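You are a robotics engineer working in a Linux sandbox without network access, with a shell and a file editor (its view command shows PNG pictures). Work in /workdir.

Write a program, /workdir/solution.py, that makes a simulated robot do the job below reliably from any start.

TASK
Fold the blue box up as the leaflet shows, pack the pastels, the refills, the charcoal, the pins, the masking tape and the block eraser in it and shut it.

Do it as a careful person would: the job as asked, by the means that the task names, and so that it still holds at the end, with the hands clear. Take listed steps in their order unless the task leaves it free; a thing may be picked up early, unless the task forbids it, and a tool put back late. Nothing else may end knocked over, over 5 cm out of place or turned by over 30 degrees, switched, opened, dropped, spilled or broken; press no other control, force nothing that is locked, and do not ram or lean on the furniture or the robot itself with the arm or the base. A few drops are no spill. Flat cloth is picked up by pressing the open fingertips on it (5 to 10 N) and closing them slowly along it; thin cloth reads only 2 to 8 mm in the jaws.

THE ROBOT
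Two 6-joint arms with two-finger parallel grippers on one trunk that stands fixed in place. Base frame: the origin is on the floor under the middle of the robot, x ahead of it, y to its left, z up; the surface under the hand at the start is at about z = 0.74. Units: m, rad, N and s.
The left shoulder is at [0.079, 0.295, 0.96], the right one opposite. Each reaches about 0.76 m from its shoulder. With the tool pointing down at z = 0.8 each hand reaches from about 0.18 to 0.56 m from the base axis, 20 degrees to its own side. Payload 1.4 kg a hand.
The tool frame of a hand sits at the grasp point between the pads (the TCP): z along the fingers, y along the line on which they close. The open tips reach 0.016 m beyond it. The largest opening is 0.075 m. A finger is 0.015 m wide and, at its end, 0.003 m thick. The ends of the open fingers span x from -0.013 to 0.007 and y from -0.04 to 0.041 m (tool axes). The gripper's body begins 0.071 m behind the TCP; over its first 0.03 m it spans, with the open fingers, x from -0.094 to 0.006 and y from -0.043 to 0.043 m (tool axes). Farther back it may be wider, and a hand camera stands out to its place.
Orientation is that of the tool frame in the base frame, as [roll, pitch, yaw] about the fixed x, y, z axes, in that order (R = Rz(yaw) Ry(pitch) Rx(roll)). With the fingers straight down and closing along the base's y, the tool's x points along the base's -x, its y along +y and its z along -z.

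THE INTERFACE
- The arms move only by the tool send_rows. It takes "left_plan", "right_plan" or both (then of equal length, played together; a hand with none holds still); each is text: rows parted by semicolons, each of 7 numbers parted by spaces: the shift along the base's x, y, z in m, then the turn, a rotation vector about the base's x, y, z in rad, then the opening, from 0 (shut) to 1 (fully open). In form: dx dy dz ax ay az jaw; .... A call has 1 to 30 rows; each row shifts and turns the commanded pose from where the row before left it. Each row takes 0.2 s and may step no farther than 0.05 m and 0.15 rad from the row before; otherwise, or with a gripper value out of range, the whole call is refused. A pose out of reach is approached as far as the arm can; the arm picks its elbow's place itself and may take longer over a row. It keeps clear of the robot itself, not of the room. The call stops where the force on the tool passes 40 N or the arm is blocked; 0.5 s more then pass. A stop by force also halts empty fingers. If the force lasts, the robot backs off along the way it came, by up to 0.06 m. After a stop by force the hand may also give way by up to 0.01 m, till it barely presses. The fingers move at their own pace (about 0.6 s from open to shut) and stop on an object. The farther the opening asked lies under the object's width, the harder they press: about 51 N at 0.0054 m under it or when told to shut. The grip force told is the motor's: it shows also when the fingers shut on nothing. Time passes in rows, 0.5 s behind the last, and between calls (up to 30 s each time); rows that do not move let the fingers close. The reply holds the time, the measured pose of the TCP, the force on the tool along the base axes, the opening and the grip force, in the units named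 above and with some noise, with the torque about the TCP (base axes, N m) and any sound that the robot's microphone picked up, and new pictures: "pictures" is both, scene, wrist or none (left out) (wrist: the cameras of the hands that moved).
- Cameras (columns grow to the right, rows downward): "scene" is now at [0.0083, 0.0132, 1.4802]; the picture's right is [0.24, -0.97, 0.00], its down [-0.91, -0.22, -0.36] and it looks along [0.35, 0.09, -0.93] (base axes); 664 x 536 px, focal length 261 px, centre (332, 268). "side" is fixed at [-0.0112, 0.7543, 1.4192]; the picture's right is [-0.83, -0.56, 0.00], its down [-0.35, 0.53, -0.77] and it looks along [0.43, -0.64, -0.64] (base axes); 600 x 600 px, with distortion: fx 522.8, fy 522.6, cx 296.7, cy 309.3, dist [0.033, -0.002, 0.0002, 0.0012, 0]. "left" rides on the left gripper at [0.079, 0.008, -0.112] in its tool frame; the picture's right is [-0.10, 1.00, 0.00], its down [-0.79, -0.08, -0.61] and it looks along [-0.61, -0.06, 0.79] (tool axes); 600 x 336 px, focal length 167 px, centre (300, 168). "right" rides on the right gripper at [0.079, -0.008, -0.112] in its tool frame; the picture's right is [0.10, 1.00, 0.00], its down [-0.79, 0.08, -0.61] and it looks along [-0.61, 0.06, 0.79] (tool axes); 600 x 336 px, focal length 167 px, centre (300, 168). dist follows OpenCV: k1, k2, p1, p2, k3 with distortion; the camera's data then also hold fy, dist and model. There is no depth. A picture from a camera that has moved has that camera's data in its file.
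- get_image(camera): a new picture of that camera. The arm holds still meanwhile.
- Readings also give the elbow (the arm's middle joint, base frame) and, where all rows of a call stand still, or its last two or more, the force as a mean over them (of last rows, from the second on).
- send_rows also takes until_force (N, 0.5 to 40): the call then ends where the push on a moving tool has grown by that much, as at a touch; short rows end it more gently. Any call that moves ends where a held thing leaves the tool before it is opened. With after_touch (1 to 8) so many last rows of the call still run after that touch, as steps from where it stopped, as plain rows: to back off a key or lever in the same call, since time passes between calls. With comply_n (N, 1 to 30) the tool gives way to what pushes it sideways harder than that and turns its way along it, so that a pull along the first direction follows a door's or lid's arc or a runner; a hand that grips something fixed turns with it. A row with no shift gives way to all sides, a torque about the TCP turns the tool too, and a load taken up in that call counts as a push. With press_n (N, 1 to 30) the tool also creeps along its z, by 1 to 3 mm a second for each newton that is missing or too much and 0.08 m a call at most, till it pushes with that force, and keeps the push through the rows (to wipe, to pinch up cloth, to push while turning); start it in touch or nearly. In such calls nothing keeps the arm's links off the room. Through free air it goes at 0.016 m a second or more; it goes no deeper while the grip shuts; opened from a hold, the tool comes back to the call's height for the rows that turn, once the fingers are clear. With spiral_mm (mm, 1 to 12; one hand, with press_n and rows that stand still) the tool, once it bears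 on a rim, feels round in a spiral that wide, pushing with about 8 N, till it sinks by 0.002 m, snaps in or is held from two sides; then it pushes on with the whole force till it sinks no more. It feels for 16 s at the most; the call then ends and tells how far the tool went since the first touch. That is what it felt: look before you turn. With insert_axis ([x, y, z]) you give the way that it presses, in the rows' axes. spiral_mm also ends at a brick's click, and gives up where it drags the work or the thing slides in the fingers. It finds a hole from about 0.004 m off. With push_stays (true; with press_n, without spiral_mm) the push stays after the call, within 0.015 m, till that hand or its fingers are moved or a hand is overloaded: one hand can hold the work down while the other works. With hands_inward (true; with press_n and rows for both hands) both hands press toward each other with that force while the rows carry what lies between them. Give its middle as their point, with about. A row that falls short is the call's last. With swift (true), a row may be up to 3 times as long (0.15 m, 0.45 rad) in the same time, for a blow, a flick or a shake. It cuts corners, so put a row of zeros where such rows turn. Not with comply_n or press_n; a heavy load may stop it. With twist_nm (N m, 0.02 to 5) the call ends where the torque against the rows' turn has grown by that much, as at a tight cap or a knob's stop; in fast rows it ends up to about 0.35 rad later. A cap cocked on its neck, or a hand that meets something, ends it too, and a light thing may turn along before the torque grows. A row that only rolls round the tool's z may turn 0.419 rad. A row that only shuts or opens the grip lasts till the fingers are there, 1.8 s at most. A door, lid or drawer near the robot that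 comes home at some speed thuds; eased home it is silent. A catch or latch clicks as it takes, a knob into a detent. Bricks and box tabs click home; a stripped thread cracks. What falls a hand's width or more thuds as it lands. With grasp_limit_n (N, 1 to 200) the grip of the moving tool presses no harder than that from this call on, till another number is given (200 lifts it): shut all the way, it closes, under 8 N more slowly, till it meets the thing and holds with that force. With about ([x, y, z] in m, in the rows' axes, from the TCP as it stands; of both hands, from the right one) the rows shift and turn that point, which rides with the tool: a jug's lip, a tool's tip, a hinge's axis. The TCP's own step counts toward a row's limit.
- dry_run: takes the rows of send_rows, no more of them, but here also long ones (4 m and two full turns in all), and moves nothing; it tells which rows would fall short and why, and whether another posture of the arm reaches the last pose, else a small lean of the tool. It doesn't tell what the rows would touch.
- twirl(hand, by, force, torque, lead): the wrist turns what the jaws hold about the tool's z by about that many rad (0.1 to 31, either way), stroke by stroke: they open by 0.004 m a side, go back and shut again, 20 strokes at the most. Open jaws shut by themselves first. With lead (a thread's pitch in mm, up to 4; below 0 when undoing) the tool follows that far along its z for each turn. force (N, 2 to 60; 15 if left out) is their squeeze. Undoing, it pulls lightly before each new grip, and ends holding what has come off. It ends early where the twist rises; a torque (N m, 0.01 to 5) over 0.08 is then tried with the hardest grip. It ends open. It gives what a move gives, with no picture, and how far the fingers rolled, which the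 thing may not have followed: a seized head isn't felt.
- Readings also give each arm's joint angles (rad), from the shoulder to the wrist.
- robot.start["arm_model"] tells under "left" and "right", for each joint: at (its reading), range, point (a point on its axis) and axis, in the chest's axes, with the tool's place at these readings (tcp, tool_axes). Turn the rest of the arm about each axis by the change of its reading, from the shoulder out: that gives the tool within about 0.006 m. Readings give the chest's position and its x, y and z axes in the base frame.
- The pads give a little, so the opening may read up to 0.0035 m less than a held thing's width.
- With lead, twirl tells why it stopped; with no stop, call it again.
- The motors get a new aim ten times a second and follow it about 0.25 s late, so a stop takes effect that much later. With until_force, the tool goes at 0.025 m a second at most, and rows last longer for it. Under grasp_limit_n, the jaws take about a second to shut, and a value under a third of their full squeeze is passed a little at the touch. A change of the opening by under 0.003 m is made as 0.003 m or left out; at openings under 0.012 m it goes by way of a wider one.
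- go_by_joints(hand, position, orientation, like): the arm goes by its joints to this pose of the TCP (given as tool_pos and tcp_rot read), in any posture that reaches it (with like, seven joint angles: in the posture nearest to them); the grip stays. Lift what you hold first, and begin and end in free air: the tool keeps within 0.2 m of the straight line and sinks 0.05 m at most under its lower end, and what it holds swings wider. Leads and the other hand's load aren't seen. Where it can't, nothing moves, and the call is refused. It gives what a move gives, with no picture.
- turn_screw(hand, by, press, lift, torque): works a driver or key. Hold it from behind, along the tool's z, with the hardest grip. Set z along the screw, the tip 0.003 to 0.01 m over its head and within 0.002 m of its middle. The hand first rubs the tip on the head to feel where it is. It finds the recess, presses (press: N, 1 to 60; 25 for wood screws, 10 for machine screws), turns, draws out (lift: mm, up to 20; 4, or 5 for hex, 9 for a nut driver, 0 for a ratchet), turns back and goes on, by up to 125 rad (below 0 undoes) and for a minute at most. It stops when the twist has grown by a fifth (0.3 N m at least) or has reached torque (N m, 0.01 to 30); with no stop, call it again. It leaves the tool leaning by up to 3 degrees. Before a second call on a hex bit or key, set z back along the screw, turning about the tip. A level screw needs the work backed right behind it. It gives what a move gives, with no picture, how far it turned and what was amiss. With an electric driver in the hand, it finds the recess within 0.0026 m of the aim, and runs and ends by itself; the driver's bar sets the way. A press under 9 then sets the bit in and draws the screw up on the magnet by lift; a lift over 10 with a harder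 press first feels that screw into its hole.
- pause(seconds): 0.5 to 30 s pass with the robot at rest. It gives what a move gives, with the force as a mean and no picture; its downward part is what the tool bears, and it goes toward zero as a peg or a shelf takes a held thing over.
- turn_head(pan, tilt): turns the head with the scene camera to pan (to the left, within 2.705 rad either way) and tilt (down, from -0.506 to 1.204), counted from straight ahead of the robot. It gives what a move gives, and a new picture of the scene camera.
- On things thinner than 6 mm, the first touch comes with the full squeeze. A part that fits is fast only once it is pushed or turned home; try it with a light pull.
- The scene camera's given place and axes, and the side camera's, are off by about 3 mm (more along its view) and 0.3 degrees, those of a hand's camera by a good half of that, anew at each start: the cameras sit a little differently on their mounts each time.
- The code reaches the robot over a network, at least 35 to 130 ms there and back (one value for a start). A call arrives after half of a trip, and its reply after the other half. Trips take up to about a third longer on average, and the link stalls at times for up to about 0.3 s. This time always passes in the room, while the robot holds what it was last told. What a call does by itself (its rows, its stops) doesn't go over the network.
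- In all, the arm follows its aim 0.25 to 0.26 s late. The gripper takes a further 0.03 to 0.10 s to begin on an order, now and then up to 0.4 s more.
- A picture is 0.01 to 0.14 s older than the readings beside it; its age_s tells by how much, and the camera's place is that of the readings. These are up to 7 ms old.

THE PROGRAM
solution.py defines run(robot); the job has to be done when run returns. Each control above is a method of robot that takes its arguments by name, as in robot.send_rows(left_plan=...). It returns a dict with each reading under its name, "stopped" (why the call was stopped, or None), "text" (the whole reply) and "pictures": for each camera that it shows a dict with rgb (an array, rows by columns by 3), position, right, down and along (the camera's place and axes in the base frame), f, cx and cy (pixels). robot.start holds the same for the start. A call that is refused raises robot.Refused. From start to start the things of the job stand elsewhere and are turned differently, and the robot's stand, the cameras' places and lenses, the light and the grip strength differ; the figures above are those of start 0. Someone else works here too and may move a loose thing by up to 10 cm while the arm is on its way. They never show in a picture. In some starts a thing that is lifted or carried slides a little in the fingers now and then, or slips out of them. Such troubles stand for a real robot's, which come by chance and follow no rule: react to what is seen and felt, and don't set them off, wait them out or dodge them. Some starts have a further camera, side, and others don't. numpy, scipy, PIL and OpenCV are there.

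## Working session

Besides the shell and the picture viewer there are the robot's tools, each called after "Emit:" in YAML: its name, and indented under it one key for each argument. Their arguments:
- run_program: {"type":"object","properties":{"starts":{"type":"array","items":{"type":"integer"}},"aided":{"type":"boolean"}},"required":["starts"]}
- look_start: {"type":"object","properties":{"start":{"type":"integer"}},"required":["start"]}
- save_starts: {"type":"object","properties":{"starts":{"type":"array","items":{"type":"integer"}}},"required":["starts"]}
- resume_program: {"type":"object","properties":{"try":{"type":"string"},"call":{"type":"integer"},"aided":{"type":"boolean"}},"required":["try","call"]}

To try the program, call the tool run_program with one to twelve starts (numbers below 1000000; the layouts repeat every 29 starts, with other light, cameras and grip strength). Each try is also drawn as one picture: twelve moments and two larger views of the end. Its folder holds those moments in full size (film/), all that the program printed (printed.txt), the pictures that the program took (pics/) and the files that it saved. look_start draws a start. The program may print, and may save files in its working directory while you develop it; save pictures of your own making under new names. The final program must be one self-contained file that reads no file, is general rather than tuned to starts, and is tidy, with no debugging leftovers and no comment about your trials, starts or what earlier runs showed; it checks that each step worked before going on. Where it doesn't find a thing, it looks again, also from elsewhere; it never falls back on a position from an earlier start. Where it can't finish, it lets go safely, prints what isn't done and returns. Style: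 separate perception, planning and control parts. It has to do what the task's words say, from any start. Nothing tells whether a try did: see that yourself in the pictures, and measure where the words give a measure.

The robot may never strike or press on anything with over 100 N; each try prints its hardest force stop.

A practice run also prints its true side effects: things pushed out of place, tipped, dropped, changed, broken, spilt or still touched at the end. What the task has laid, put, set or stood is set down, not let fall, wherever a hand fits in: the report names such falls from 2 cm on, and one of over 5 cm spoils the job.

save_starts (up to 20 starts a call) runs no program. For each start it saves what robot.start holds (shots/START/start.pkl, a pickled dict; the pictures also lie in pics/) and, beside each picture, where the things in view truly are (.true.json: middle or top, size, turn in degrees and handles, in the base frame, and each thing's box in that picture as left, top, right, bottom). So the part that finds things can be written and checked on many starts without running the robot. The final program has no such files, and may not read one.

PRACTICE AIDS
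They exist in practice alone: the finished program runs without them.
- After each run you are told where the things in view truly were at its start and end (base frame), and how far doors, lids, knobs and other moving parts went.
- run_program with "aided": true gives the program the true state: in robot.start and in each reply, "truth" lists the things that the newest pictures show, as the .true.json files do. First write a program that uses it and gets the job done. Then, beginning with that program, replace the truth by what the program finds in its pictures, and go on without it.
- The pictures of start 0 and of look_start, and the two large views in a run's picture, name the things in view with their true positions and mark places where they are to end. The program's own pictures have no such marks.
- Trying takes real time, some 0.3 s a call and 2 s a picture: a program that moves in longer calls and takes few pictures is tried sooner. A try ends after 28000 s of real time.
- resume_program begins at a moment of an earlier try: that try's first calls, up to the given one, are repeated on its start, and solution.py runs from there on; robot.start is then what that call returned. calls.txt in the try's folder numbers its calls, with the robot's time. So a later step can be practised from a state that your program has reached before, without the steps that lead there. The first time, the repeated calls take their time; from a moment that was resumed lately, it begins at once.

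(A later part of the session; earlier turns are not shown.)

```bash
cd /workdir; sed -n 400,730p src/e_planning.py
```

```text
        if back < 90:
            gap, roll = min(OPEN, (point[1] - 36) / 0.92), self.ROLL
        elif length(trail) < OPEN:
            gap, roll = length(trail), min(self.ROLL, -heading(trail))
        else:
            gap, roll = OPEN, min(self.ROLL, np.arccos(min(trail[0] / OPEN, 1)) / DEG)
        force = np.r_[0, push * direction(90 + back + lid + slant)] - brace * Y
        at = [0, -gap / 2 - np.interp(back + lid + roll, [170, 185], [3, 0]), TIP[2]]
        return hand_at(np.r_[self.MIDDLE, point], 0, self.tilt, -roll, gap, force, at)

    def backstop(self, roll, push, off=0):
        return hand_at([self.MIDDLE, -75.5 - off, 30 + roll / 7], 0, self.tilt, roll, 30, push * Y,
                       [TIP[0], -15, TIP[2]])

    def pointing(self, point, force=(0, 0)):
        return hand_at(np.r_[self.MIDDLE, point], 0, self.tilt, self.ROLL, 0, np.r_[0, force])

    def on_flap(self, lid, flap, push, down, out=2):
        return self.pointing(lid_point(90, lid, self.LID, flap, down, out), push * direction(180 + lid + flap))

    def start(self):
        return self.spanning(self.back, self.lid, out=15).shifted(0, 60, 40)

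    def raising(self):
        """(left, right) waypoints till the lid leans over the box."""
        backs = np.linspace(min(self.back, 85), 90, 6)
        return [(self.spanning(back, 0, (back - backs[0]) / 20), self.holding(force=(hold, -8)))
                for back, hold in zip(backs, (0, 0, 0, 1, 1, 2))] + [
            (self.spanning(90, lid, push), self.holding(force=(hold, -8)))
            for lid, push, hold in ((12, 4, 3), (22, 6, 4), (30, 6.5, 4))]

    def handing_over(self):
        return [(self.spanning(90, 30, 6.5), self.holding(force=(4, 0)))] + [
            (self.spanning(90, lid, 6.5), self.backstop(roll, 4))
            for lid, roll in ((30, 10), (33, 25), (36, 40), (38, 55))]

    def lowering(self):
        return [(self.spanning(90, lid, push, slant, off), self.backstop(55, hold))
                for lid, push, slant, off, hold in ((45, 6.5, 3, 10, 3), (52, 6, 6, 7, 2),
                                                    (60, 5, 8, 6, 1.5), (self.AJAR, 4.5, 10, 5, 1))]

    def withdrawing(self):
        return [self.backstop(55, 0, 6), self.backstop(55, 0, 35), self.pointing((-120, 86))]

    def ready(self):
        return self.spanning(90, self.AJAR, 4.5, 10, 1), self.on_flap(self.AJAR, self.flap, 0, 24, 15)

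    def tucking(self):
        stages = [(self.AJAR, push, flap, bend, down) for push, flap, bend, down in zip(
            (4, 3, 3, 3.5), np.linspace(self.flap, 110, 4), (0, 1.5, 3.5, 5.5), (28, 26, 24, 22))]
        stages += [(72, 5, 108, 5.5, 21), (77, 5, 106, 6, 18)]
        return [(self.spanning(90, lid, push, 10, 1, brace=0.88 * bend), self.on_flap(lid, flap, bend, down))
                for lid, push, flap, bend, down in stages]

    def pressing(self):
        return [(self.spanning(90, 81, 5, 5, 1, brace=4), self.on_flap(81, 100, 5, 12)),
                (self.spanning(90, 84, 5, 0, 1), self.pointing((-85, 62))),
                (self.spanning(90, 90, 9, 0, 1), self.pointing((-95, 70)))]

    def _pairs(self):
        return ([(self.start(), self.holding())] + self.raising()[::4] + self.handing_over()[2::2]
                + [(self.lowering()[-1][0], right) for right in self.withdrawing()]
                + self.tucking()[3::2] + self.pressing()[::2])

    def keys(self):
        return [left for left, _ in self._pairs()]

    def partner_keys(self):
        return [right for _, right in self._pairs()]


def lid_ways(kind, angles, tilts):
    return [kind("left", abs(tilt - tilts[0]) / 2, angles["back"], angles["lid"], angles["flap"], tilt)
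            for tilt in tilts]


def pinches(name, angle):
    stride = PANELS[name].width / 4 if name in SIDES else 15
    return [Pinch(hand, 2 * abs(k) + 44 - roll, name, angle, k * stride, sense, roll)
            for hand in HANDS for k in (0, -1, 1) for sense in (1, -1) for roll in (44, 37)]


def sweeps(name, angle, peak):
    stride = PANELS[name].width / 4 if name in SIDES else 15
    return [Sweep(hand, abs(k) + tilt / 10, name, angle, k * stride, sense, tilt, peak)
            for hand in HANDS for k in (0, -1, 1) for sense in (1, -1) for tilt in (0, 12, 25)]


def ear_turns(name, angle, peak):
    angle = max(angle, 0)
    return [EarTurn(hand, lead / 8, name, angle, angle + lead, peak)
            for hand in HANDS for lead in range(0, 49, 8)]


def cracks(angles):
    return [Crack(hand, tilt / 2, angles, -15, tilt) for hand in HANDS for tilt in (0, 10)]


def tucks(angles):
    return [Tuck(hand, abs(tilt - 10) / 4, angles, -8, tilt) for hand in HANDS for tilt in (10, 0, 20)]


def grips_to_slide(box):
    names = ["front"] if is_locked(box.angles) else [side for side in SIDES if box.angles[side] > 65]
    if not names:
        return [Drag("left", abs(offset + 30) / 20, offset, -box.yaw / 2) for offset in (-60, -30, 0, 30)]
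    return [WallGrip(hand, abs(offset) / 20 + tilt / 10, name, offset, sense, tilt)
            for name in names for hand in HANDS for offset in (0, -35, 35) for sense in (1, -1)
            for tilt in (0, 15)]


def is_locked(angles):
    return angles["front"] > 83 and angles["top"] + angles["inner"] > 165


# ---- room ----------------------------------------------------------------------------

AMPLE = 20          # clearance beyond which more is no better
NO_ROOM = -99.0


def slabs(shapes):
    """The panels that stand off the table in any of these shapes: (frames, centres, half sizes)."""
    found = []
    for angles in shapes:
        for name, fold in panel_frames(angles).items():
            if fold[2, 2] < 0.98 or fold[2, 3] > 6 or name == "flap":
                corners = np.array(PANELS[name].outline)
                found.append((invert(fold), np.r_[corners.min(0) + corners.max(0), CARD] / 2,
                              np.r_[np.ptp(corners, axis=0), CARD] / 2))
    return found


def off_card(points, found, radii=0):
    return np.min([(length(np.maximum(abs(apply(fold, points) - centre) - half, 0)) - radii).min(-1)
                   for fold, centre, half in found], axis=0)


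def off_trunk(balls):
    """From the platform that carries the arms."""
    return (length(np.maximum(balls[..., [0, 2]] - (170, 868), 0)) - RADII).min(-1)


def apart(balls, others):
    squares = ((balls ** 2).sum(-1)[..., None] + (others ** 2).sum(-1)[..., None, :]
               - 2 * balls @ others.swapaxes(-1, -2))
    return (np.sqrt(abs(squares)) - RADII - RADII[:, None]).min((-1, -2))


def reach(chain, poses, gaps):
    """The room that an arm has at each of these poses, and its balls."""
    angles, miss = chain.solve(poses)
    balls = arm_balls(chain, angles, gaps)
    room = np.minimum(150 * chain.slack(angles), off_trunk(balls) + 4)
    return np.where(miss < 0.5, room, NO_ROOM), balls


def poses_of(waypoints):
    return np.array([w.pose for w in waypoints]), np.array([w.gap for w in waypoints], float)


@dataclass
class Plan:
    score: float = NO_ROOM
    room: float = NO_ROOM
    box: Box = None             # where the box has to lie
    way: Way = None
    hold: Waypoint = None       # of the other hand, which presses the box on the table
    grip: Way = None            # by which the box is slid there


class Planner:
    """Chooses where the box lies, which hand does what, and how the arms get there."""
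    STATION = np.array([375, -75, 0])

    def __init__(self, belief, ground):
        self.chains = {hand: belief.true_chain(hand) for hand in HANDS}
        self.box, self.ground = belief.box, ground

    def arrange(self, ways, shapes=(), spots=(), press=0, stay=False):
        """The best of these ways, with a hold on one of the spots if there are any."""
        best = self._best([self.box], [None], [0], ways, shapes, spots, press)
        if stay or best.room >= 12:
            return best
        moved = self._best(*self._places(), ways, shapes, spots, press)
        return max(best, moved, key=lambda plan: plan.score)

    def _best(self, boxes, grips, costs, ways, shapes, spots, press):
        best = Plan()
        if not boxes:
            return best
        places = np.array([box.pose for box in boxes])
        rooms, balls = zip(*(self._room_of(way, places) for way in ways))
        rooms = np.minimum(rooms, AMPLE)
        charges = np.add.outer([way.cost for way in ways], costs)
        holds = self._holds(spots, press, shapes) if len(spots) else None
        reached = {}
        for flat in np.argsort(charges - rooms, axis=None)[:400]:
            w, p = np.unravel_index(flat, rooms.shape)
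            room, hold, charge = rooms[w, p], None, charges[w, p]
            if room - charge <= best.score:
                break
            if holds:
                key = (OTHER[ways[w].hand], p)
                if key not in reached:
                    reached[key] = self._reach_holds(key[0], places[p], holds, shapes)
                own, own_balls, index = reached[key]
                if not len(index):
                    continue
                own = np.minimum(own, apart(own_balls[:, None], balls[w][p]).min(1) - 6).clip(None, room)
                choice = np.argmax(own - holds[1][index])
                room, hold, charge = own[choice], holds[0][index[choice]], charge + holds[1][index[choice]]
            if room - charge > best.score:
                best = Plan(room - charge, room, boxes[p], ways[w], hold, grips[p])
        return best

    def _room_of(self, way, places):
        poses, gaps = poses_of(way.keys())
        room, balls = reach(self.chains[way.hand], places[:, None] @ poses, gaps)
        if way.partner_keys():
            others, other_gaps = poses_of(way.partner_keys())
            other, other_balls = reach(self.chains[OTHER[way.hand]], places[:, None] @ others, other_gaps)
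            room = np.min([room, other, apart(balls, other_balls) - 6], axis=0)
        room = room.min(1)
        points = np.vstack([apply(pose, finger_points(gap, side, (0, 20)))
                            for pose, gap in zip(poses, gaps) for side in (1, -1)])
        for low, spare in ((points[points[:, 2] < 8], 8), (points[points[:, 2] < 26], 24)):
            room = np.minimum(room, self.ground.room(apply(places, low)).min(1, initial=AMPLE) + spare)
        footing, brinks = (apply(places, points)[..., 0] - self.ground.edge
                           for points in (way.footing(), way.brinks()))
        return np.c_[room, 1.5 * np.c_[footing, abs(brinks)] - 6].min(1), balls

    @staticmethod
    def _holds(spots, press, shapes):
        """Waypoints that press on the spots, what each costs, and its room among the panels."""
        choices = lattice(range(len(spots)), range(-140, 141, 20), (0, 12, 22, 32, 42))
        holds = [hand_at(np.r_[spots[int(k)], CARD], yaw, tilt, 0, 15, -press * Z, TIP_CORNER)
                 for k, yaw, tilt in choices]
        room = 2 * off_card(apply(poses_of(holds)[0], hand_points(15)), slabs(shapes)) + 4
        keep = room > 8
        return list(itertools.compress(holds, keep)), (choices @ [0.4, 0, 0.05])[keep], room[keep]

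    def _reach_holds(self, hand, place, holds, shapes):
        poses = poses_of(holds[0])[0]
        room, balls = reach(self.chains[hand], place @ poses, 15)
        index = np.flatnonzero((room > 4) & (apply(place @ poses, TIP)[:, 0] > self.ground.edge + 15))
        if not len(index):
            return room[index], balls[index], index
        above = reach(self.chains[hand], frame(origin=HOVER * Z) @ place @ poses[index], 15)[0]
        links = off_card(apply(invert(place), balls[index, 8:]), slabs(shapes), RADII[8:])
        return np.min([room[index], holds[2][index], above + 6, 2 * links + 4], axis=0), balls[index], index

    def _places(self):
        """Where the box can be slid to: the boxes, the grips for it, and what each costs."""
        here = np.array([self.box.x, self.box.y, self.box.yaw])
        places = lattice(range(335, 476, 10), range(-195, 76, 15), range(-32, 33, 8))
        outline = mark_places(self.box.placed(0, 0, 0), np.arange(0, len(MARK_PANEL), 3))[0] - TABLE * Z
        outline = outline[outline[:, 2] < 24]
        least = min(8, self.ground.room(apply(self.box.pose, outline)).min() - 2)
        for share in (1, 0.5, 0.25, 0.75):
            poses = np.array([self.box.placed(*(here + share * (place - here))).pose for place in places])
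            points = apply(poses.reshape(-1, 4, 4), outline)
            places = places[(self.ground.room(points).min(1) >= (8 if share == 1 else least))
                            & (points[..., 0].max(1) < self.ground.limit + 5)
                            & (places[:, 0] > self.ground.edge + 65)]
        boxes = [self.box.placed(*place) for place in places]
        poses = np.array([box.pose for box in [self.box] + boxes])
        grips = [grip for grip in grips_to_slide(self.box) if self._room_of(grip, poses[:1])[0][0] > 4]
        if not grips or not boxes:
            return [], [], []
        rooms = np.array([self._room_of(grip, poses)[0] for grip in grips])
        rooms = np.minimum(rooms[:, 1:], rooms[:, :1]).clip(None, AMPLE)
        choice = (rooms - [[grip.cost] for grip in grips]).argmax(0)
        costs = 3 + length((places - self.STATION) * [1, 1, 3]) / 25
        good = np.flatnonzero(rooms[choice, np.arange(len(boxes))] > 4)
        return [boxes[k] for k in good], [grips[choice[k]] for k in good], costs[good]

    def route(self, hand, postures, goal, gap):
        """Joint angles by way of which an arm gets to a goal through free air."""
        chain, start = self.chains[hand], postures[hand][0]
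        other = arm_balls(self.chains[OTHER[hand]], *postures[OTHER[hand]])
        found, body = slabs([self.box.angles]), hand_points(max(gap, postures[hand][1]))
        to_box, parked = invert(self.box.pose), chain.solve(PARKED[hand].pose)[0]

        def room(angles):
            points, balls = apply(to_box @ chain.forward(angles)[0], body), arm_balls(chain, angles, gap)
            return np.min([off_card(points, found), off_card(apply(to_box, balls[:, 8:]), found, RADII[8:]),
                           points[..., 2].min(-1) - 25, off_trunk(balls), apart(balls, other),
                           200 * chain.slack(angles) + 5])

        def raised(angles, by):
            return chain.solve(frame(origin=by * Z) @ chain.forward(angles)[0], angles)[0]

        def worth(nodes):
            path = np.vstack([np.linspace(a, b, 14) for a, b in zip([start] + nodes, nodes)])
            return min(room(path) + 2, room(np.array([start, goal])), AMPLE) - len(nodes)

        lifts = [([], [])] + [([raised(start, by)], [raised(goal, by)]) for by in (50, 110)]
        return max((up + via + down + [goal] for via in ([], [parked]) for up, down in lifts), key=worth)

    def lookouts(self, names, cameras):
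        """For each hand that can: (worth, hand, waypoint) from which the creases' angles show best."""
        columns = [3 + CREASES.index(name) for name in names]
        carried = np.flatnonzero(CARRIED[MARK_PANEL][:, np.array(columns) - 3].any(1))
        target = mark_places(self.box, carried)[0].mean(0)
        found, to_box, results = slabs([self.box.angles]), invert(self.box.pose), []
        for hand, (camera, free) in cameras.items():
            chain = self.chains[hand]
            choices = lattice((-50, -25, 0, 25, 50), (0, 20, 40), (45, 85))
            points = [hand_at(target, chain.bearing(target) + turn, tilt, gap=OPEN, at=(12, 0, TIP[2] + off))
                      for turn, tilt, off in choices]
            points = [w.shifted(z=max(0, TABLE + HOVER - apply(w.pose, TIP)[2])) for w in points]
            poses = poses_of(points)[0]
            usable = ((reach(chain, poses, OPEN)[0] > 12)
                      & (off_card(apply(to_box @ poses, hand_points(OPEN)), found) > 20))
            ranked = []
            for waypoint in itertools.compress(points, usable):
                seeing = replace(camera, pose=waypoint.pose @ camera.pose)
                marks = visible_marks(seeing, free, self.box)
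                slopes = mark_slopes(seeing, self.box, marks.index, marks.normal)[2][:, columns]
                ranked.append((np.log((slopes ** 2).sum(0) + 0.01).mean(), hand, waypoint))
            results += [max(ranked, key=lambda entry: entry[0])] if ranked else []
        return sorted(results, key=lambda entry: -entry[0])
```

```bash
cd /workdir; cat src/f_control.py src/g_workcell.py
```

```text
# ======================================================================================
# Control
# ======================================================================================

class Trouble(Exception):
    """An attempt that has to be broken off."""


class Slipped(Trouble):
    """What the fingers held has left them."""


class Arm:
    """Turns wanted joint angles and loads into rows, allowing for friction, sag and softness."""
    PLAY = np.array([1.2, 4.8, 3.3, 14, 11.5, 10.5]) / 1000     # rad that friction holds back
    STIFFNESS = np.array([200, 350, 250, 19, 10.5, 9]) * 1000   # N mm per rad

    def __init__(self, hand, chain, reply):
        self.hand, self.chain, self.sag = hand, chain, np.zeros(6)
        self.read(reply)
        self.opening = min(self.gap, OPEN)
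        self.anchor()

    def read(self, reply):
        roll, pitch, yaw = np.array(reply[self.hand + "_tcp_rot"]) / DEG
        pose = frame(about(Z, yaw) @ about(Y, pitch) @ about(X, roll),
                     1000 * np.array(reply[self.hand + "_tool_pos"]))
        self.angles = self.chain.solve(pose, np.array(reply[self.hand + "_joint angles"])[JOINTS])[0]
        self.gap = 1000 * reply[self.hand + "_finger_gap"]

    def anchor(self):
        """The commanded pose has become the measured one."""
        self.wanted = self.expected = self.aimed = self.commanded = self.angles
        self.goal, self.wrench = None, np.zeros(6)

    def learn_sag(self):
        """For an arm at rest in free air."""
        self.sag = self.sag + 0.7 * (self.expected - self.angles)
        self.expected = self.angles

    def row(self, angles, opening, wrench):
        lead = angles - self.expected
        self.aimed = np.where(abs(lead) > 3e-4,
                              angles + self.sag + self.PLAY * np.clip(lead / 0.0015, -1, 1), self.aimed)
        self.expected = np.clip(self.expected, self.aimed - self.sag - self.PLAY,
                                self.aimed - self.sag + self.PLAY)
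        command = np.clip(self.aimed + self.chain.jacobian(angles)[1].T @ wrench / self.STIFFNESS,
                          self.chain.low + 0.002, self.chain.high - 0.002)
        step = difference(*self.chain.forward(np.array([command, self.commanded]))[0])
        self.wanted, self.commanded, self.opening, self.wrench = angles, command, opening, wrench
        return np.r_[step[:3] / 1000, step[3:], np.clip(opening / OPEN, 0, 1)]


class Rig:
    """Moves the hands to where they should truly be.  All waypoints are in the base frame."""

    def __init__(self, robot):
        self.robot = robot
        self.belief = Belief({hand: Chain(robot.start, hand) for hand in HANDS})
        self.arms = {hand: Arm(hand, self.belief.chains[hand], robot.start) for hand in HANDS}
        self.clicks = 0

    def call(self, control, **arguments):
        try:
            reply = getattr(self.robot, control)(**arguments)
        except self.robot.Refused as refusal:
            raise Trouble(f"{control} was refused: {refusal}") from None
        if "left_tool_pos" in reply:
            for arm in self.arms.values():
                arm.read(reply)
        self.clicks += str(reply.get("heard", "")).count("click")
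        return reply

    def postures(self):
        return {hand: (arm.angles, arm.gap) for hand, arm in self.arms.items()}

    def tool(self, hand):
        return self.belief.tool_pose(hand, self.arms[hand].angles)

    def aim(self, hand):
        arm = self.arms[hand]
        return self.belief.tool_pose(hand, arm.wanted) if arm.goal is None else arm.goal

    def here(self, hand):
        return Waypoint(self.aim(hand), self.arms[hand].opening)

    def readings_for(self, hand, pose, near=None):
        if near is None:
            near = self.belief.true_chain(hand).solve(pose)[0]
        angles, miss = self.belief.readings_for(hand, pose, near)
        if miss > 6:
            raise Trouble(f"out of the {hand} hand's reach")
        return angles

    def move(self, paths, step=35, turn=0.11, dwell=0, sudden=False, **options):
        """Straight from waypoint to waypoint.  Sudden: the fingers get their opening at once."""
        tracks = {hand: [] for hand in paths}
        last = {hand: (self.aim(hand), self.arms[hand].opening, self.arms[hand].wrench) for hand in paths}
        for stage in zip(*paths.values()):
            count = 1
            for hand, end in zip(paths, stage):
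                way = difference(end.pose, last[hand][0])
                count = max(count, int(np.ceil(max(length(way[:3]) / step, length(way[3:]) / turn,
                                                   length(end.force - last[hand][2][:3]) / 8) - 1e-6)))
            for hand, end in zip(paths, stage):
                pose, gap, wrench = last[hand]
                gap = end.gap if sudden else gap
                for share in np.arange(1, count + 1) / count:
                    near = tracks[hand][-1][0] if tracks[hand] else self.arms[hand].wanted
                    tracks[hand].append((self.readings_for(hand, blend(pose, end.pose, share), near),
                                         gap + share * (end.gap - gap), wrench + share * (end.wrench - wrench)))
                last[hand] = (end.pose, end.gap, end.wrench)
        self._play(tracks, dwell, **options)
        for hand in paths:
            self.arms[hand].goal = last[hand][0]

    def swing(self, routes, goals):
        """From node to node of each route by the joints, through free air."""
        tracks = {}
        for hand, nodes in routes.items():
            legs = zip([self.arms[hand].wanted] + nodes, nodes)
            tracks[hand] = [(angles, goals[hand].gap, np.zeros(6)) for a, b in legs
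                            for angles in np.linspace(a, b, int(abs(b - a).max() / 0.09) + 2)[1:]]
        count = max(map(len, tracks.values()))
        self._play({hand: track + track[-1:] * (count - len(track)) for hand, track in tracks.items()}, 2)
        for hand in routes:
            self.arms[hand].goal = goals[hand].pose
            self.arms[hand].learn_sag()

    def settle(self, hand, rounds=1, within=1.2):
        """Nudge a hand in free air till it is where it should be."""
        self.arms[hand].learn_sag()
        for _ in range(rounds):
            if length(apply(self.tool(hand), TIP) - apply(self.aim(hand), TIP)) <= within:
                break
            self.move({hand: [self.here(hand)]}, dwell=1)
            self.arms[hand].learn_sag()

    def _play(self, tracks, dwell, carrying=False, **options):
        stages = list(zip(*tracks.values()))
        stages += stages[-1:] * dwell
        while stages:
            rows, owners = [], []
            for index, stage in enumerate(stages):
                steps = np.array([self.arms[hand].row(*point) for hand, point in zip(tracks, stage)])
                parts = int(max(length(steps[:, :3]).max() / 0.0495, length(steps[:, 3:6]).max() / 0.149)) + 1
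                steps[:, :6] /= parts
                rows += [steps] * parts
                owners += [index] * parts
            done = self._send(list(tracks), rows, carrying, options)
            stages = stages[owners[done] + 1:] if done < len(rows) else []

    def _send(self, hands, rows, carrying, options):
        """The number of rows that ran.  Card that springs out of the fingers is no trouble."""
        for first in range(0, len(rows), 30):
            plans = {hand + "_plan": "; ".join(" ".join(f"{value:.5f}" for value in row[k])
                                               for row in rows[first:first + 30])
                     for k, hand in enumerate(hands)}
            reply = self.call("send_rows", **plans, **options)
            stopped = reply["stopped"] or next((key for key in reply if "out of reach" in key), None)
            if stopped:
                for hand in hands:
                    self.arms[hand].anchor()
                if "left the tool" not in stopped:
                    raise Trouble(stopped)
                if carrying:
                    raise Slipped(stopped)
                row = re.search(r"row (\d+)", stopped)
                return first + int(row.group(1)) - 1 if row else first
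        return len(rows)

class Lost(Trouble):
    """The box is not where it was last seen."""


class Unfinished(Exception):
    """The job cannot go on."""


class Workcell:
    """Ties looking, planning and moving together.  Its waypoints are in the box frame."""

    def __init__(self, robot):
        self.rig = Rig(robot)
        self.belief = self.rig.belief
        self.ground = None
        self.hand_cameras = {}      # in the tool frame, each with its pixels that the fingers leave free
        self.holds = {}             # the waypoint with which a hand holds the box

    @property
    def box(self):
        return self.belief.box

    @property
    def planner(self):
        return Planner(self.belief, self.ground)

    # ---- moving

    def go(self, hand, *waypoints, **options):
        """A hand that holds the box meanwhile leans against what the other one pushes."""
        paths = {hand: [waypoint.on(self.box) for waypoint in waypoints]}
        for holder, hold in self.holds.items():
            paths.setdefault(holder, [
                hold._replace(pose=self.rig.aim(holder), force=hold.force - waypoint.force * [0.8, 0.8, 0])
                for waypoint in paths[hand]])
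        self.rig.move(paths, **options)

    def go_both(self, pairs, **options):
        self.rig.move({hand: [waypoint.on(self.box) for waypoint in path]
                       for hand, path in zip(HANDS, zip(*pairs))}, **options)

    def place(self, hand, *waypoints, rounds=1, within=1.2):
        """Go through free air and come to rest right on the last waypoint."""
        self.go(hand, *waypoints, dwell=1)
        self.rig.settle(hand, rounds, within)

    def shut(self, hand, waypoint, force):
        self.go(hand, waypoint, sudden=True, dwell=4, grasp_limit_n=force)
        return self.rig.arms[hand].gap

    def release(self, hand, waypoint, *onward):
        self.go(hand, *[waypoint] * 3, *onward, sudden=True, grasp_limit_n=200)

    def travel(self, goals):
        """To these waypoints, given in the base frame, by the joints."""
        self.rig.swing({hand: self.planner.route(hand, self.rig.postures(),
                                                 self.rig.readings_for(hand, goal.pose), goal.gap)
                        for hand, goal in goals.items()}, goals)

    def park(self, *hands):
        for hand in hands:
            if length(difference(self.rig.tool(hand), PARKED[hand].pose)[:3]) > 40:
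                self.travel({hand: PARKED[hand]})

    def approach(self, hand, waypoint):
        """Bring a hand near its work and see from there how the box lies."""
        if OTHER[hand] not in self.holds:
            self.park(OTHER[hand])
        self.travel({hand: waypoint.on(self.box)})
        self.look(hand)

    def hold(self, hand, waypoint):
        self.go(hand, waypoint, step=4)
        self.holds[hand] = waypoint.on(self.box)

    def hold_down(self, hand, waypoint):
        self.approach(hand, waypoint.shifted(z=HOVER))
        self.place(hand, waypoint.shifted(z=7))
        self.hold(hand, waypoint)

    def unhold(self):
        for hand in list(self.holds):
            self.park(OTHER[hand])
            del self.holds[hand]
            here = self.rig.here(hand)
            here = here.opened(here.gap or 35)
            self.rig.move({hand: [here] * 3 + [here.shifted(z=8), here.shifted(z=HOVER - 7)]},
                          sudden=True, grasp_limit_n=200)

    def let_go(self):
        """Loosen the fingers and draw the hands out, wherever they are."""
        holders, self.holds = self.holds, {}
        for hand in sorted(HANDS, key=lambda hand: hand in holders):
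            for _ in range(3):
                here = self.rig.here(hand).opened(min(self.rig.arms[hand].gap + 18, OPEN))
                if here.pose[2, 3] > TABLE + 220:
                    break
                out = here.shifted(*(-40 * here.pose[:3, 2]))
                try:
                    self.rig.move({hand: [here] * 3 + [out, out.shifted(z=40)]},
                                  step=20, sudden=True, grasp_limit_n=200)
                    self.park(hand)
                    break
                except Trouble:
                    continue

    # ---- looking

    def view(self, name):
        picture = self.rig.call("get_image", camera=name)["pictures"][name]
        return View(name, picture, self.belief, self.rig.postures())

    def observe(self, views, **options):
        fit = observe_box(self.belief, views, **options)
        for arm in self.rig.arms.values():
            arm.goal = None
        return fit

    def look(self, hand, spread=3, **options):
        self.belief.loosen(spread)
        if self.observe([self.view(hand)], **options).refuted:
            raise Lost("the box is not where it was")

    def find_box(self, swing=30, ranges=None):
        """Search the whole table with the head camera."""
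        self.park(*HANDS)
        for pan in (0, 0.3, -0.3):
            self.rig.call("turn_head", pan=pan, tilt=1.1)
            view = self.view("scene")
            place = locate_box(view, self.box, self.box.yaw + np.arange(-swing, swing + 1, 3))
            if place:
                self.belief.expect_place(place, 8)
                self.observe([view], ranges=ranges)
                return view
        raise Unfinished("the box is nowhere to be seen")

    def measure(self, ranges):
        """Find the angles of some creases, and the place of the box, with the hands off it."""
        for search in (False, True):
            if search:
                self.find_box(ranges=ranges)
            views = []
            for _, hand, waypoint in self.planner.lookouts(ranges, self.hand_cameras):
                self.park(OTHER[hand])
                self.travel({hand: waypoint})
                views.append(self.view(hand))
                self.belief.loosen(5)
                fit = self.observe(views, ranges=ranges)
                if fit.support() > 0.7 and all(fit.support(name) > 0.5 for name in ranges):
                    return
            if views and fit.support() > 0.6:
                return

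    def get_ready(self):
        """Find the blank and the free table, and learn how the hands lie off their readings."""
        self.rig.swing({hand: [self.rig.readings_for(hand, PARKED[hand].pose)] for hand in HANDS}, PARKED)
        self.belief.expect_place((450, -50, 0), 100)
        self.ground = survey_ground(self.find_box(swing=75), self.box)
        for number, (u, v, height, tilt, turn) in enumerate(
                [(-20, 132, 120, 15, 0), (-60, 108, 80, 30, 40), (10, 144, 70, 20, -35)]):
            goals = {}
            for hand in HANDS:
                point = apply(self.box.pose, [u, 40 + v * SIDE[hand], height])
                aimed = hand_at(point, self.belief.chains[hand].bearing(point), tilt).pose
                spun = twisted(np.r_[ZERO, aimed[:3, 2] * turn * SIDE[hand] * DEG], point) @ aimed
                goals[hand] = Waypoint(spun, OPEN)
            self.rig.swing({hand: [self.rig.readings_for(hand, goals[hand].pose)] for hand in HANDS}, goals)
            views = [self.view(hand) for hand in HANDS]
            for view in views:
                angles = self.rig.arms[view.name].angles
                observe_fingers(self.belief, view, angles)
                mount = invert(self.belief.chains[view.name].forward(angles)[0]) @ view.told.pose
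                self.hand_cameras.setdefault(view.name, (replace(view.told, pose=mount), view.free))
            self.observe(views, reaches=(8, 4) if number else (25, 15, 8, 4))
```

```bash
cd /workdir; cat src/h_skills.py src/k_job.py; cat d2/hooks.py
```

```text
# ======================================================================================
# Skills
# ======================================================================================

def drag(cell, grip, goal):
    """Draw the flat blank over the table."""
    cell.travel({hand: above.on(cell.box) for hand, above in zip(HANDS, grip.pair(HOVER))})
    cell.look("left")
    cell.go_both([grip.pair(8)], dwell=1)
    for hand in HANDS:
        cell.rig.settle(hand)
    cell.go_both([grip.pair(press=6)], step=4)
    paths = {}
    for hand, pressing in zip(HANDS, grip.pair(press=6)):
        start, end = pressing.on(cell.box), pressing.on(goal)
        way = apply(end.pose, TIP) - apply(start.pose, TIP)
        force = start.force + 3.5 * way / max(length(way), 1)
        paths[hand] = [pressing.on(cell.box.toward(goal, share))._replace(force=force)
                       for share in (0.02, 0.5, 1)] + [end, end.shifted(z=12)]
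    cell.rig.move(paths, step=12)
    cell.belief.expect_place((goal.x, goal.y, goal.yaw), 10)
    cell.go_both([grip.pair(HOVER + 20)], dwell=1)
    cell.look("left", reaches=(24, 14, 7, 3))


def slide(cell, grip, goal):
    """Move the box over the table by one of its walls."""
    hand = grip.hand
    cell.approach(hand, grip.pose(HOVER, 40))
    cell.place(hand, grip.pose(gap=40))
    if cell.shut(hand, grip.pose(), 25) > 14:
        raise Trouble("the wall is not between the fingers")
    path = [grip.pose().shifted(z=3).on(cell.box.toward(goal, share)) for share in np.linspace(0, 1, 6)]
    cell.rig.move({hand: path + [grip.pose().on(goal)]}, step=14, turn=0.05, dwell=1)
    cell.belief.expect_place((goal.x, goal.y, goal.yaw), 5)
    cell.release(hand, grip.pose(gap=40), grip.pose(HOVER + 15, 40))
    cell.look(hand)


def prepare(cell, ways, shapes=(), spots=(), press=23):
    """Choose a way, slide the box if there is no room for any, and hold it down."""
    plan = cell.planner.arrange(ways, shapes, spots, press)
    if plan.grip:
        (drag if isinstance(plan.grip, Drag) else slide)(cell, plan.grip, plan.box)
        plan = cell.planner.arrange(ways, shapes, spots, press, stay=True)
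    if plan.room < 0:
        raise Trouble("the arms have no room for it")
    if plan.hold:
        cell.hold_down(OTHER[plan.way.hand], plan.hold)
    return plan.way


def shapes_with(cell, *changes):
    return [cell.box.angles] + [cell.box.folded(change).angles for change in changes]


def pinch_up(cell, name):
    way = prepare(cell, pinches(name, max(cell.box.angles[name], 0)))
    hand = way.hand
    cell.approach(hand, way.above())
    cell.place(hand, way.lowered(14), way.lowered(7), rounds=2)
    cell.go(hand, way.lowered(CARD, way.PRESS), step=4)
    gap = cell.shut(hand, way.shut(), 15)
    inset = way.inset(invert(cell.box.pose) @ cell.rig.tool(hand), gap)
    cell.go(hand, *way.rolling(inset, gap), turn=0.14)
    cell.go(hand, *way.leaving(inset, gap), sudden=True, grasp_limit_n=200)
    cell.belief.expect_angles({name: 15}, 8)


def sweep_over(cell, name, peak, seconds):
    if name in SIDES:
        spots = lattice((0, -40, 40), (50, -50, 0, 100, -100, 150))
    elif name == "flap":
        spots = lattice((0, -35, 35), (150, 100, 180))
    else:
        spots = lattice((0, -40, 40), (140, 100, 240, 50))
    way = prepare(cell, sweeps(name, cell.box.angles[name], peak),
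                  shapes_with(cell, {name: 90}, {name: peak}), spots)
    hand = way.hand
    cell.approach(hand, way.above())
    cell.place(hand, way.beside(14, 3))
    cell.go(hand, way.beside(8, 0), way.at_angle(way.angle), dwell=1)
    cell.go(hand, *way.bending(), dwell=5 * seconds)
    cell.go(hand, *way.leaving())
    cell.belief.expect_angles({name: 0.57 * peak}, 8)


def turn_ear(cell, name, peak):
    side, end = np.sign(PANELS[name].hinge)
    spots = lattice((0, -50 * side, 50 * side), -end * np.array([40, 100, 150]))
    way = prepare(cell, ear_turns(name, cell.box.angles[name], peak),
                  shapes_with(cell, *({name: angle} for angle in (45, 90, 120, peak))), spots, 20)
    hand = way.hand
    cell.approach(hand, way.around(HOVER))
    cell.place(hand, way.around(55))
    cell.place(hand, way.around())
    cell.shut(hand, way.pose(way.first, 0), 40)
    cell.go(hand, *way.turning(way.first, peak), dwell=20)
    cell.go(hand, *way.turning(peak, 88))
    cell.release(hand, way.pose(88, 22), way.pose(88, 22, HOVER))
    cell.belief.expect_angles({name: 85}, 8)


def strip_angles(cell):
    return tuple(cell.box.angles[name] for name in STRIP)


def crack_strip(cell):
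    way = prepare(cell, cracks(strip_angles(cell)), shapes_with(cell), lattice((0, -40, 40), (50, 100)))
    hand, approach, on_top = way.hand, way.approach(), way.ON_TOP
    cell.approach(hand, approach[0])
    cell.place(hand, approach[1])
    cell.go(hand, *approach[2:], step=12)
    cell.go(hand, way.along((70, 2, 20), 10, 20), way.along((62, 2, 20), 6, 14), dwell=1)
    cell.shut(hand, way.along((62, 2, 20), 6), 200)
    cell.go(hand, *way.bending((62, 2, 20), (35, 10, 100), 6, 250, 10), dwell=5)
    cell.go(hand, *way.bending((35, 10, 100), (62, 2, 12), 6, 0, 8))
    cell.go(hand, *[way.along((62, 2, 8), 6, 14)] * 3, way.along((62, 0, 0), on_top, 14), sudden=True, dwell=1)
    cell.rig.settle(hand, 2, 0.6)
    cell.shut(hand, way.along((62, 0, 0), on_top), 200)
    cell.go(hand, *way.bending((62, 0, 0), (55, 40, 0), on_top, 350, 6),
            *way.bending((55, 40, 0), (32, 110, 0), on_top, 300, 9), dwell=15)
    cell.go(hand, *way.bending((32, 110, 0), (42, 65, 0), on_top, 50, 5))
    cell.release(hand, *(way.along((42, 65, 0), beyond, 25).opened(37) for beyond in (on_top, 60)))
    cell.belief.expect_angles(dict(zip(STRIP, (38, 53, 17))), 8)


def tuck_strip(cell):
    shapes = shapes_with(cell, *(dict(zip(STRIP, (90, angle, angle))) for angle in (45, 90)))
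    way = prepare(cell, tucks(strip_angles(cell)), shapes, lattice((0, -40, 40), (35, 50)))
    hand = way.hand
    cell.approach(hand, way.start().shifted(0, -25, 45))
    cell.place(hand, way.start().shifted(0, -14, 12))
    cell.go(hand, way.start(), dwell=1)
    cell.go(hand, *way.raising(), step=12)
    cell.go(hand, *way.rolling(), step=12, dwell=4)
    cell.shut(hand, way.clamp(22), 15)
    cell.go(hand, way.clamp(19, 20), way.clamp(16, 28), step=2, dwell=2)
    cell.release(hand, way.clamp(16).opened(37), way.clamp(86).opened(37))
    cell.belief.expect_angles(dict(zip(STRIP, (89.5, 81, 98))), 8)


def hold_front_wall(cell, way):
    cell.approach("right", way.holding(HOVER + 12, 35))
    cell.place("right", way.holding(gap=35))
    if not 4 < cell.shut("right", way.holding(), 200) < 14:
        raise Trouble("the front wall is not between the fingers")
    cell.hold("right", way.holding(force=(0, -8)))


def lift_lid(cell):
    way = prepare(cell, lid_ways(LidLift, cell.box.angles, (25, 15, 35)))
    hold_front_wall(cell, way)
    cell.approach("left", way.pose(way.back, 75, 30))
    cell.place("left", way.pose(way.back, gap=30))
    cell.shut("left", way.pose(way.back), 25)
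    cell.go("left", *(way.pose(back, pull=1.3) for back in np.linspace(way.back, 50, 8)[1:]), dwell=3)
    cell.go("left", *map(way.pose, (41, 32, 24)))
    cell.release("left", way.pose(24, gap=30), way.pose(24, 65, 30))
    cell.belief.expect_angles({"back": 22}, 8)


def push_lid_up(cell):
    way = prepare(cell, lid_ways(LidPush, cell.box.angles, (25, 15, 35)))
    hold_front_wall(cell, way)
    cell.approach("left", way.keys()[0])
    cell.place("left", way.pose(way.back, 30))
    cell.go("left", *(way.pose(back, push=1.3) for back in np.linspace(way.back, 94, 10)), dwell=15)
    cell.go("left", *map(way.pose, (80, 65, 50)), way.pose(48, 25), way.keys()[-1])
    cell.belief.expect_angles({"back": 39}, 8)


def close_lid(cell):
    way = prepare(cell, lid_ways(LidClose, cell.box.angles, (0, 10)))
    hold_front_wall(cell, way)
    cell.approach("left", way.start())
    cell.place("left", way.spanning(way.back, way.lid, out=12))
    cell.holds.clear()
    cell.go_both(way.raising(), step=15)
    cell.go_both(way.handing_over(), dwell=1)
    cell.go_both(way.lowering(), step=10, dwell=1)
    cell.place("right", *way.withdrawing())
    cell.belief.expect_angles({"back": 88, "lid": way.AJAR, "flap": way.flap}, 4)
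    cell.look("right", 6)
    way = replace(way, flap=cell.box.angles["flap"])
    cell.go_both([way.ready()], dwell=1)
    for hand in HANDS:
        cell.rig.settle(hand)
    cell.go_both(way.tucking(), step=8, dwell=1)
    cell.go_both(way.pressing(), step=10, dwell=1)
    cell.go_both([(way.spanning(90, 90).shifted(0, 15, 30).opened(OPEN), way.pointing((-110, 90)))])
    cell.belief.expect_angles({"back": 89, "lid": 91, "flap": 88}, 5)

# ======================================================================================
# The job
# ======================================================================================

def attempt(cell, ranges, skill, *arguments):
    """Try a skill; then, with the hands off, see how the creases that it moves have come to rest."""
    try:
        skill(cell, *arguments)
        cell.unhold()
    except Trouble as trouble:
        cell.let_go()
        if isinstance(trouble, Lost):
            cell.find_box(ranges=ranges)
    try:
        cell.measure(ranges)
    except Trouble:
        cell.let_go()


def lift_panel(cell, name, enough=12):
    for _ in range(7):
        if cell.box.angles[name] >= enough:
            return True
        attempt(cell, {name: (0, 48, 8)}, pinch_up, name)
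    return cell.box.angles[name] >= 0.75 * enough


def raise_panel(cell, name, peak, seconds, wanted, enough):
    """Bend a panel so far that it comes to rest at about the wanted angle."""
    for _ in range(4):
        if not lift_panel(cell, name):
            return False
        attempt(cell, {name: (0, 110, 10)}, sweep_over, name, peak, seconds)
        angle = cell.box.angles[name]
        if angle >= enough:
            return True
        if angle > wanted - 25:
            peak = min(peak + (wanted - angle) / 0.6, 166)
    return cell.box.angles[name] >= enough - 6


def fold_ear(cell, name):
    for peak in (146, 152, 158):
        attempt(cell, {name: (-10, 110, 10)}, turn_ear, name, peak)
        if cell.box.angles[name] >= 72:
            return True
    return False


def lock_front_wall(cell):
    ranges = dict(zip(STRIP, [(0, 90, 15), (0, 90, 30), (10, 100, 18)]))
    tucked = 0
    for _ in range(9):
        front, top, inner = strip_angles(cell)
        if front < 15 and inner < 14:
            lift_panel(cell, "inner", 17)
        if top + inner < 52 or tucked == 2:
            attempt(cell, ranges, crack_strip)
            tucked = 0
        else:
            attempt(cell, ranges, tuck_strip)
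            tucked += 1
        if is_locked(cell.box.angles):
            return True
    return False


def raise_back_wall(cell):
    ranges = {"back": (0, 60, 10), "flap": (40, 90, 10)}
    for _ in range(6):
        attempt(cell, ranges, lift_lid if cell.box.angles["back"] < 15 else push_lid_up)
        if cell.box.angles["back"] >= 33:
            return True
    return False


def shut_box(cell):
    ranges = {"back": (30, 90, 15), "lid": (0, 96, 12)}
    for _ in range(5):
        attempt(cell, ranges, close_lid)
        if cell.box.angles["back"] + cell.box.angles["lid"] > 172:
            return True
    return False


STEPS = [
    *((f"raise the {side} side wall", raise_panel, side, 141, 4, 85, 77) for side in SIDES),
    ("lift the inner wall", lift_panel, "inner", 17),
    *((f"turn in the {side} {end} ear", fold_ear, f"{side} {end} ear")
      for end in ("front", "back") for side in SIDES),
    ("lock the front wall", lock_front_wall),
    *((f"fold the {side} lid wing", raise_panel, f"{side} wing", 152, 5, 89, 85) for side in SIDES),
    ("fold the lid flap", raise_panel, "flap", 136, 0, 66, 56),
    ("raise the back wall", raise_back_wall),
    ("shut the lid", shut_box)]


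def run(robot):
    cell, left = Workcell(robot), list(STEPS)
    try:
        cell.get_ready()
        while left and left[0][1](cell, *left[0][2:]):
            del left[0]
        cell.park(*HANDS)
    except (Trouble, Unfinished) as reason:
        print("Stopped:", reason)
        cell.let_go()
    print("Not done: " + "; ".join(step[0] for step in left) if left else "The box is packed and shut.")


# ---- development hooks
import pickle as _pk, time as _tm, traceback as _tb
_TN={'near':'left side','far':'right side','front':'front wall','top':'wall top','inner':'inner wall','back':'back wall','lid':'lid','flap':'lid flap'}
for _n,_m in(('near','left'),('far','right')): _TN.update({_n+' front ear':_m+' front ear',_n+' back ear':_m+' back ear',_n+' wing':_m+' lid wing'})
_S=dict(n=0,t=0,truth={},log=[],seen={},line=[],cell=None)
def _ab(n): return ''.join(w[0] for w in n.split()) if ' ' in n else n[:3]
def _say(*a):
    with open('trace.txt','a') as f: print('#%d'%_S['n'],*a,file=f)
_call=Rig.call
def call(s,control,**a):
    r=_call(s,control,**a); _S['n']+=1; _S['t']=r.get('time_s',_S['t'])
    if r.get('truth'): _S['truth']={t['name']:t for t in r['truth']}
    if r.get('heard'): _say('HEARD',r['heard'])
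    if r.get('stopped'): _say('STOP',_where(),r['stopped'][:100])
    return r
Rig.call=call
def _where():
    fr=[f for f in _tb.extract_stack() if f.name in _SK]; return '%s:%d'%(fr[-1].name,fr[-1].lineno) if fr else ''
_SK='drag slide pinch_up sweep_over turn_ear crack_strip tuck_strip hold_front_wall lift_lid push_lid_up close_lid prepare measure get_ready let_go unhold fetch stow pack'.split()
def _tru(n): return _S['truth'].get('blue box '+_TN[n],{}).get('now')
def _cmp(cell,names):
    b=cell.box; t=_S['truth'].get('blue box'); o='box %.0f,%.0f,%.0f'%(b.x,b.y,b.yaw)
    if t: o+=' (err %.1f,%.1f,%.1f%s)'%(b.x-t['centre'][0]*1e3,b.y-t['centre'][1]*1e3,wrap(b.yaw-t['yaw'],180),' tilt %d'%t['tilt'] if t.get('tilt') else '')
    for n in CREASES:
        x=_tru(n)
        if n in names or x is not None and abs(x-b.angles[n])>5: o+=' %s%s=%.0f'%('' if n in names else '!',_ab(n),b.angles[n])+('' if x is None else '/%.0f'%x)
    return o
_view=Workcell.view
def view(s,name):
    pic=s.rig.call('get_image',camera=name)['pictures'][name]; v=View(name,pic,s.belief,s.rig.postures()); v.rec=dict(name=name,pic=pic,post=s.rig.postures(),n=_S['n'],truth=_S['truth'],tag=_where(),mean=s.belief.mean.copy()); _S['log'].append(v.rec); return v
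Workcell.view=view
_obs=Workcell.observe
def observe(s,views,**o):
    pre=(s.belief.mean.copy(),s.belief.cover.astype(np.float64)); fit=_obs(s,views,**o); R=o.get('ranges') or {}
    views[-1].rec.update(pre=pre,opts=o,count=len(views),fit=fit.values,post_mean=s.belief.mean.copy())
    _say('  see',_where(),'+'.join(v.name[0] for v in views),'%d/%d'%(fit.found.sum(),len(fit.found)),_cmp(s,R),' '.join('s%.2f'%fit.support(n) for n in R)); return fit
Workcell.observe=observe
_arr=Planner.arrange
def arrange(s,ways,*a,**k):
    p=_arr(s,ways,*a,**k); w=p.way
    _say(type(ways[0]).__name__,getattr(ways[0],'name',''),'room %.0f'%p.room,w and ' '.join('%s=%s'%(k,v if k=='hand' else round(float(v))) for k,v in vars(w).items() if k in('hand','offset','sense','tilt','first','roll','peak')),'' if not p.hold else 'hold %.0f,%.0f'%tuple(apply(p.hold.pose,TIP_CORNER)[:2]),'' if not p.grip else '-> %.0f,%.0f,%.0f by %s'%(p.box.x,p.box.y,p.box.yaw,type(p.grip).__name__)); return p
Planner.arrange=arrange
def _dump(o):
    if type(o).__name__ in('Workcell','Rig','Arm','Chain','Belief','Ground','Camera','Box','Spot','Item'): return('@',type(o).__name__,_dump({k:v for k,v in o.__dict__.items() if k!='robot'}))
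    if type(o).__name__=='Waypoint': return('@w',tuple(o))
    if isinstance(o,dict): return{k:_dump(v) for k,v in o.items()}
    if type(o) in(list,tuple): return type(o)(_dump(v) for v in o)
    return o
def _load(o):
    if isinstance(o,tuple) and o and isinstance(o[0],str) and o[0]=='@w': return Waypoint(*o[1])
    if isinstance(o,tuple) and o and isinstance(o[0],str) and o[0]=='@': x=object.__new__(globals()[o[1]]); x.__dict__.update(_load(o[2])); return x
    if isinstance(o,dict): return{k:_load(v) for k,v in o.items()}
    if type(o) in(list,tuple): return type(o)(_load(v) for v in o)
    return o
_STATES={}
def _mark(cell): _STATES[_S['n']]=_pk.dumps((_S['step'],_dump(cell)))
_att=attempt
def attempt(cell,ranges,skill,*a):
    _mark(cell); n0=_S['n']
    def wrapped(cell,*a):
        try: skill(cell,*a)
        except Trouble as e: _say('TROUBLE',type(e).__name__,str(e)[:80]); _S['line'].append('[%s %s]'%(type(e).__name__,str(e)[:60])); raise
    r=_att(cell,ranges,wrapped,*a)
    _say('=> @%d'%n0,skill.__name__,a,_cmp(cell,ranges))
    _S['line'].append(skill.__name__[:2]+':'+','.join('%.0f'%cell.box.angles[n]+('' if _tru(n) is None or abs(_tru(n)-cell.box.angles[n])<3 else '/%.0f'%_tru(n)) for n in ranges))
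    if AID: cell.belief.expect_angles({n:_tru(n) for n in CREASES if _tru(n) is not None and abs(_tru(n)-cell.box.angles[n])>4},1.5)
    return r
_go=Rig.move
def move(s,paths,**o):
    try: _go(s,paths,**o)
    finally:
        w=_where(); cell=_S['cell']
        if w.split(':')[0] in WATCH:
            for cam in CAMS:
                cam={'w':list(paths)[0],'o':OTHER[list(paths)[0]]}.get(cam,cam); cell.view(cam)
            t=_S['truth']; b=t.get('blue box'); to=invert(cell.box.pose); out=''
            for h in paths:
                a=s.arms[h]; out+=' |%s '%h[0]+' '.join('%.0f,%.0f,%.1f'%tuple(apply(to@s.tool(h),[-1.5,k*a.gap/2,16.5])) for k in((1,-1) if a.gap>2 else (0,)))+' g%.1f'%a.gap
            if b: out+=' |box %.0f,%.0f,%.0f y%.0f t%.0f'%(*np.array(b['centre'])*1e3,b['yaw'],b.get('tilt',0))
            ch={n:_tru(n) for n in CREASES if _tru(n) is not None and abs(_tru(n)-_S['seen'].get(n,0))>0.9}; _S['seen'].update(ch)
            _say('    ',w,out,' '.join('%s=%.0f'%(_ab(n),x) for n,x in ch.items()))
Rig.move=move
AID=False; WATCH=(); CAMS=('w',); RESUME=None; UNTIL=99; SKIP=()
def run(robot):
    t0=_tm.process_time(); first=0
    try:
        if RESUME:
            first,d=_pk.loads(_pk.load(open('/workdir/runs/%s/states.pkl'%RESUME[0],'rb'))[RESUME[1]]); cell=_S['cell']=_load(d); cell.rig.robot=robot; _S['n']=RESUME[1]
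            for h in HANDS: cell.rig.arms[h].chain=cell.belief.chains[h]
            cell.rig.belief=cell.belief
            if len(RESUME)>2: first=RESUME[2]
        else: cell=_S['cell']=Workcell(robot); cell.get_ready()
        for k,st in enumerate(STEPS):
            if k<first or k>UNTIL or k in SKIP: continue
            _S['step']=k; _say('STEP',k,st[0]); _S['line'].append('| %d@%d'%(k,_S['n'])); _mark(cell)
            if not st[1](cell,*st[2:]): _S['line'].append('FAILED'); break
        else: _S['step']=min(UNTIL,k)+1; _mark(cell); _S['line'].append('| END@%d'%_S['n'])
        cell.park(*HANDS)
    except (Trouble,Unfinished) as e: _S['line'].append('STOPPED %r'%e); cell.let_go()
    except Exception: print(_tb.format_exc()[-900:])
    finally:
        print(' '.join(_S['line']),'t=%.0f cpu=%.0f'%(_S['t'],_tm.process_time()-t0)); _pk.dump(_STATES,open('states.pkl','wb')); _pk.dump(_S['log'],open('log.pkl','wb'))
```

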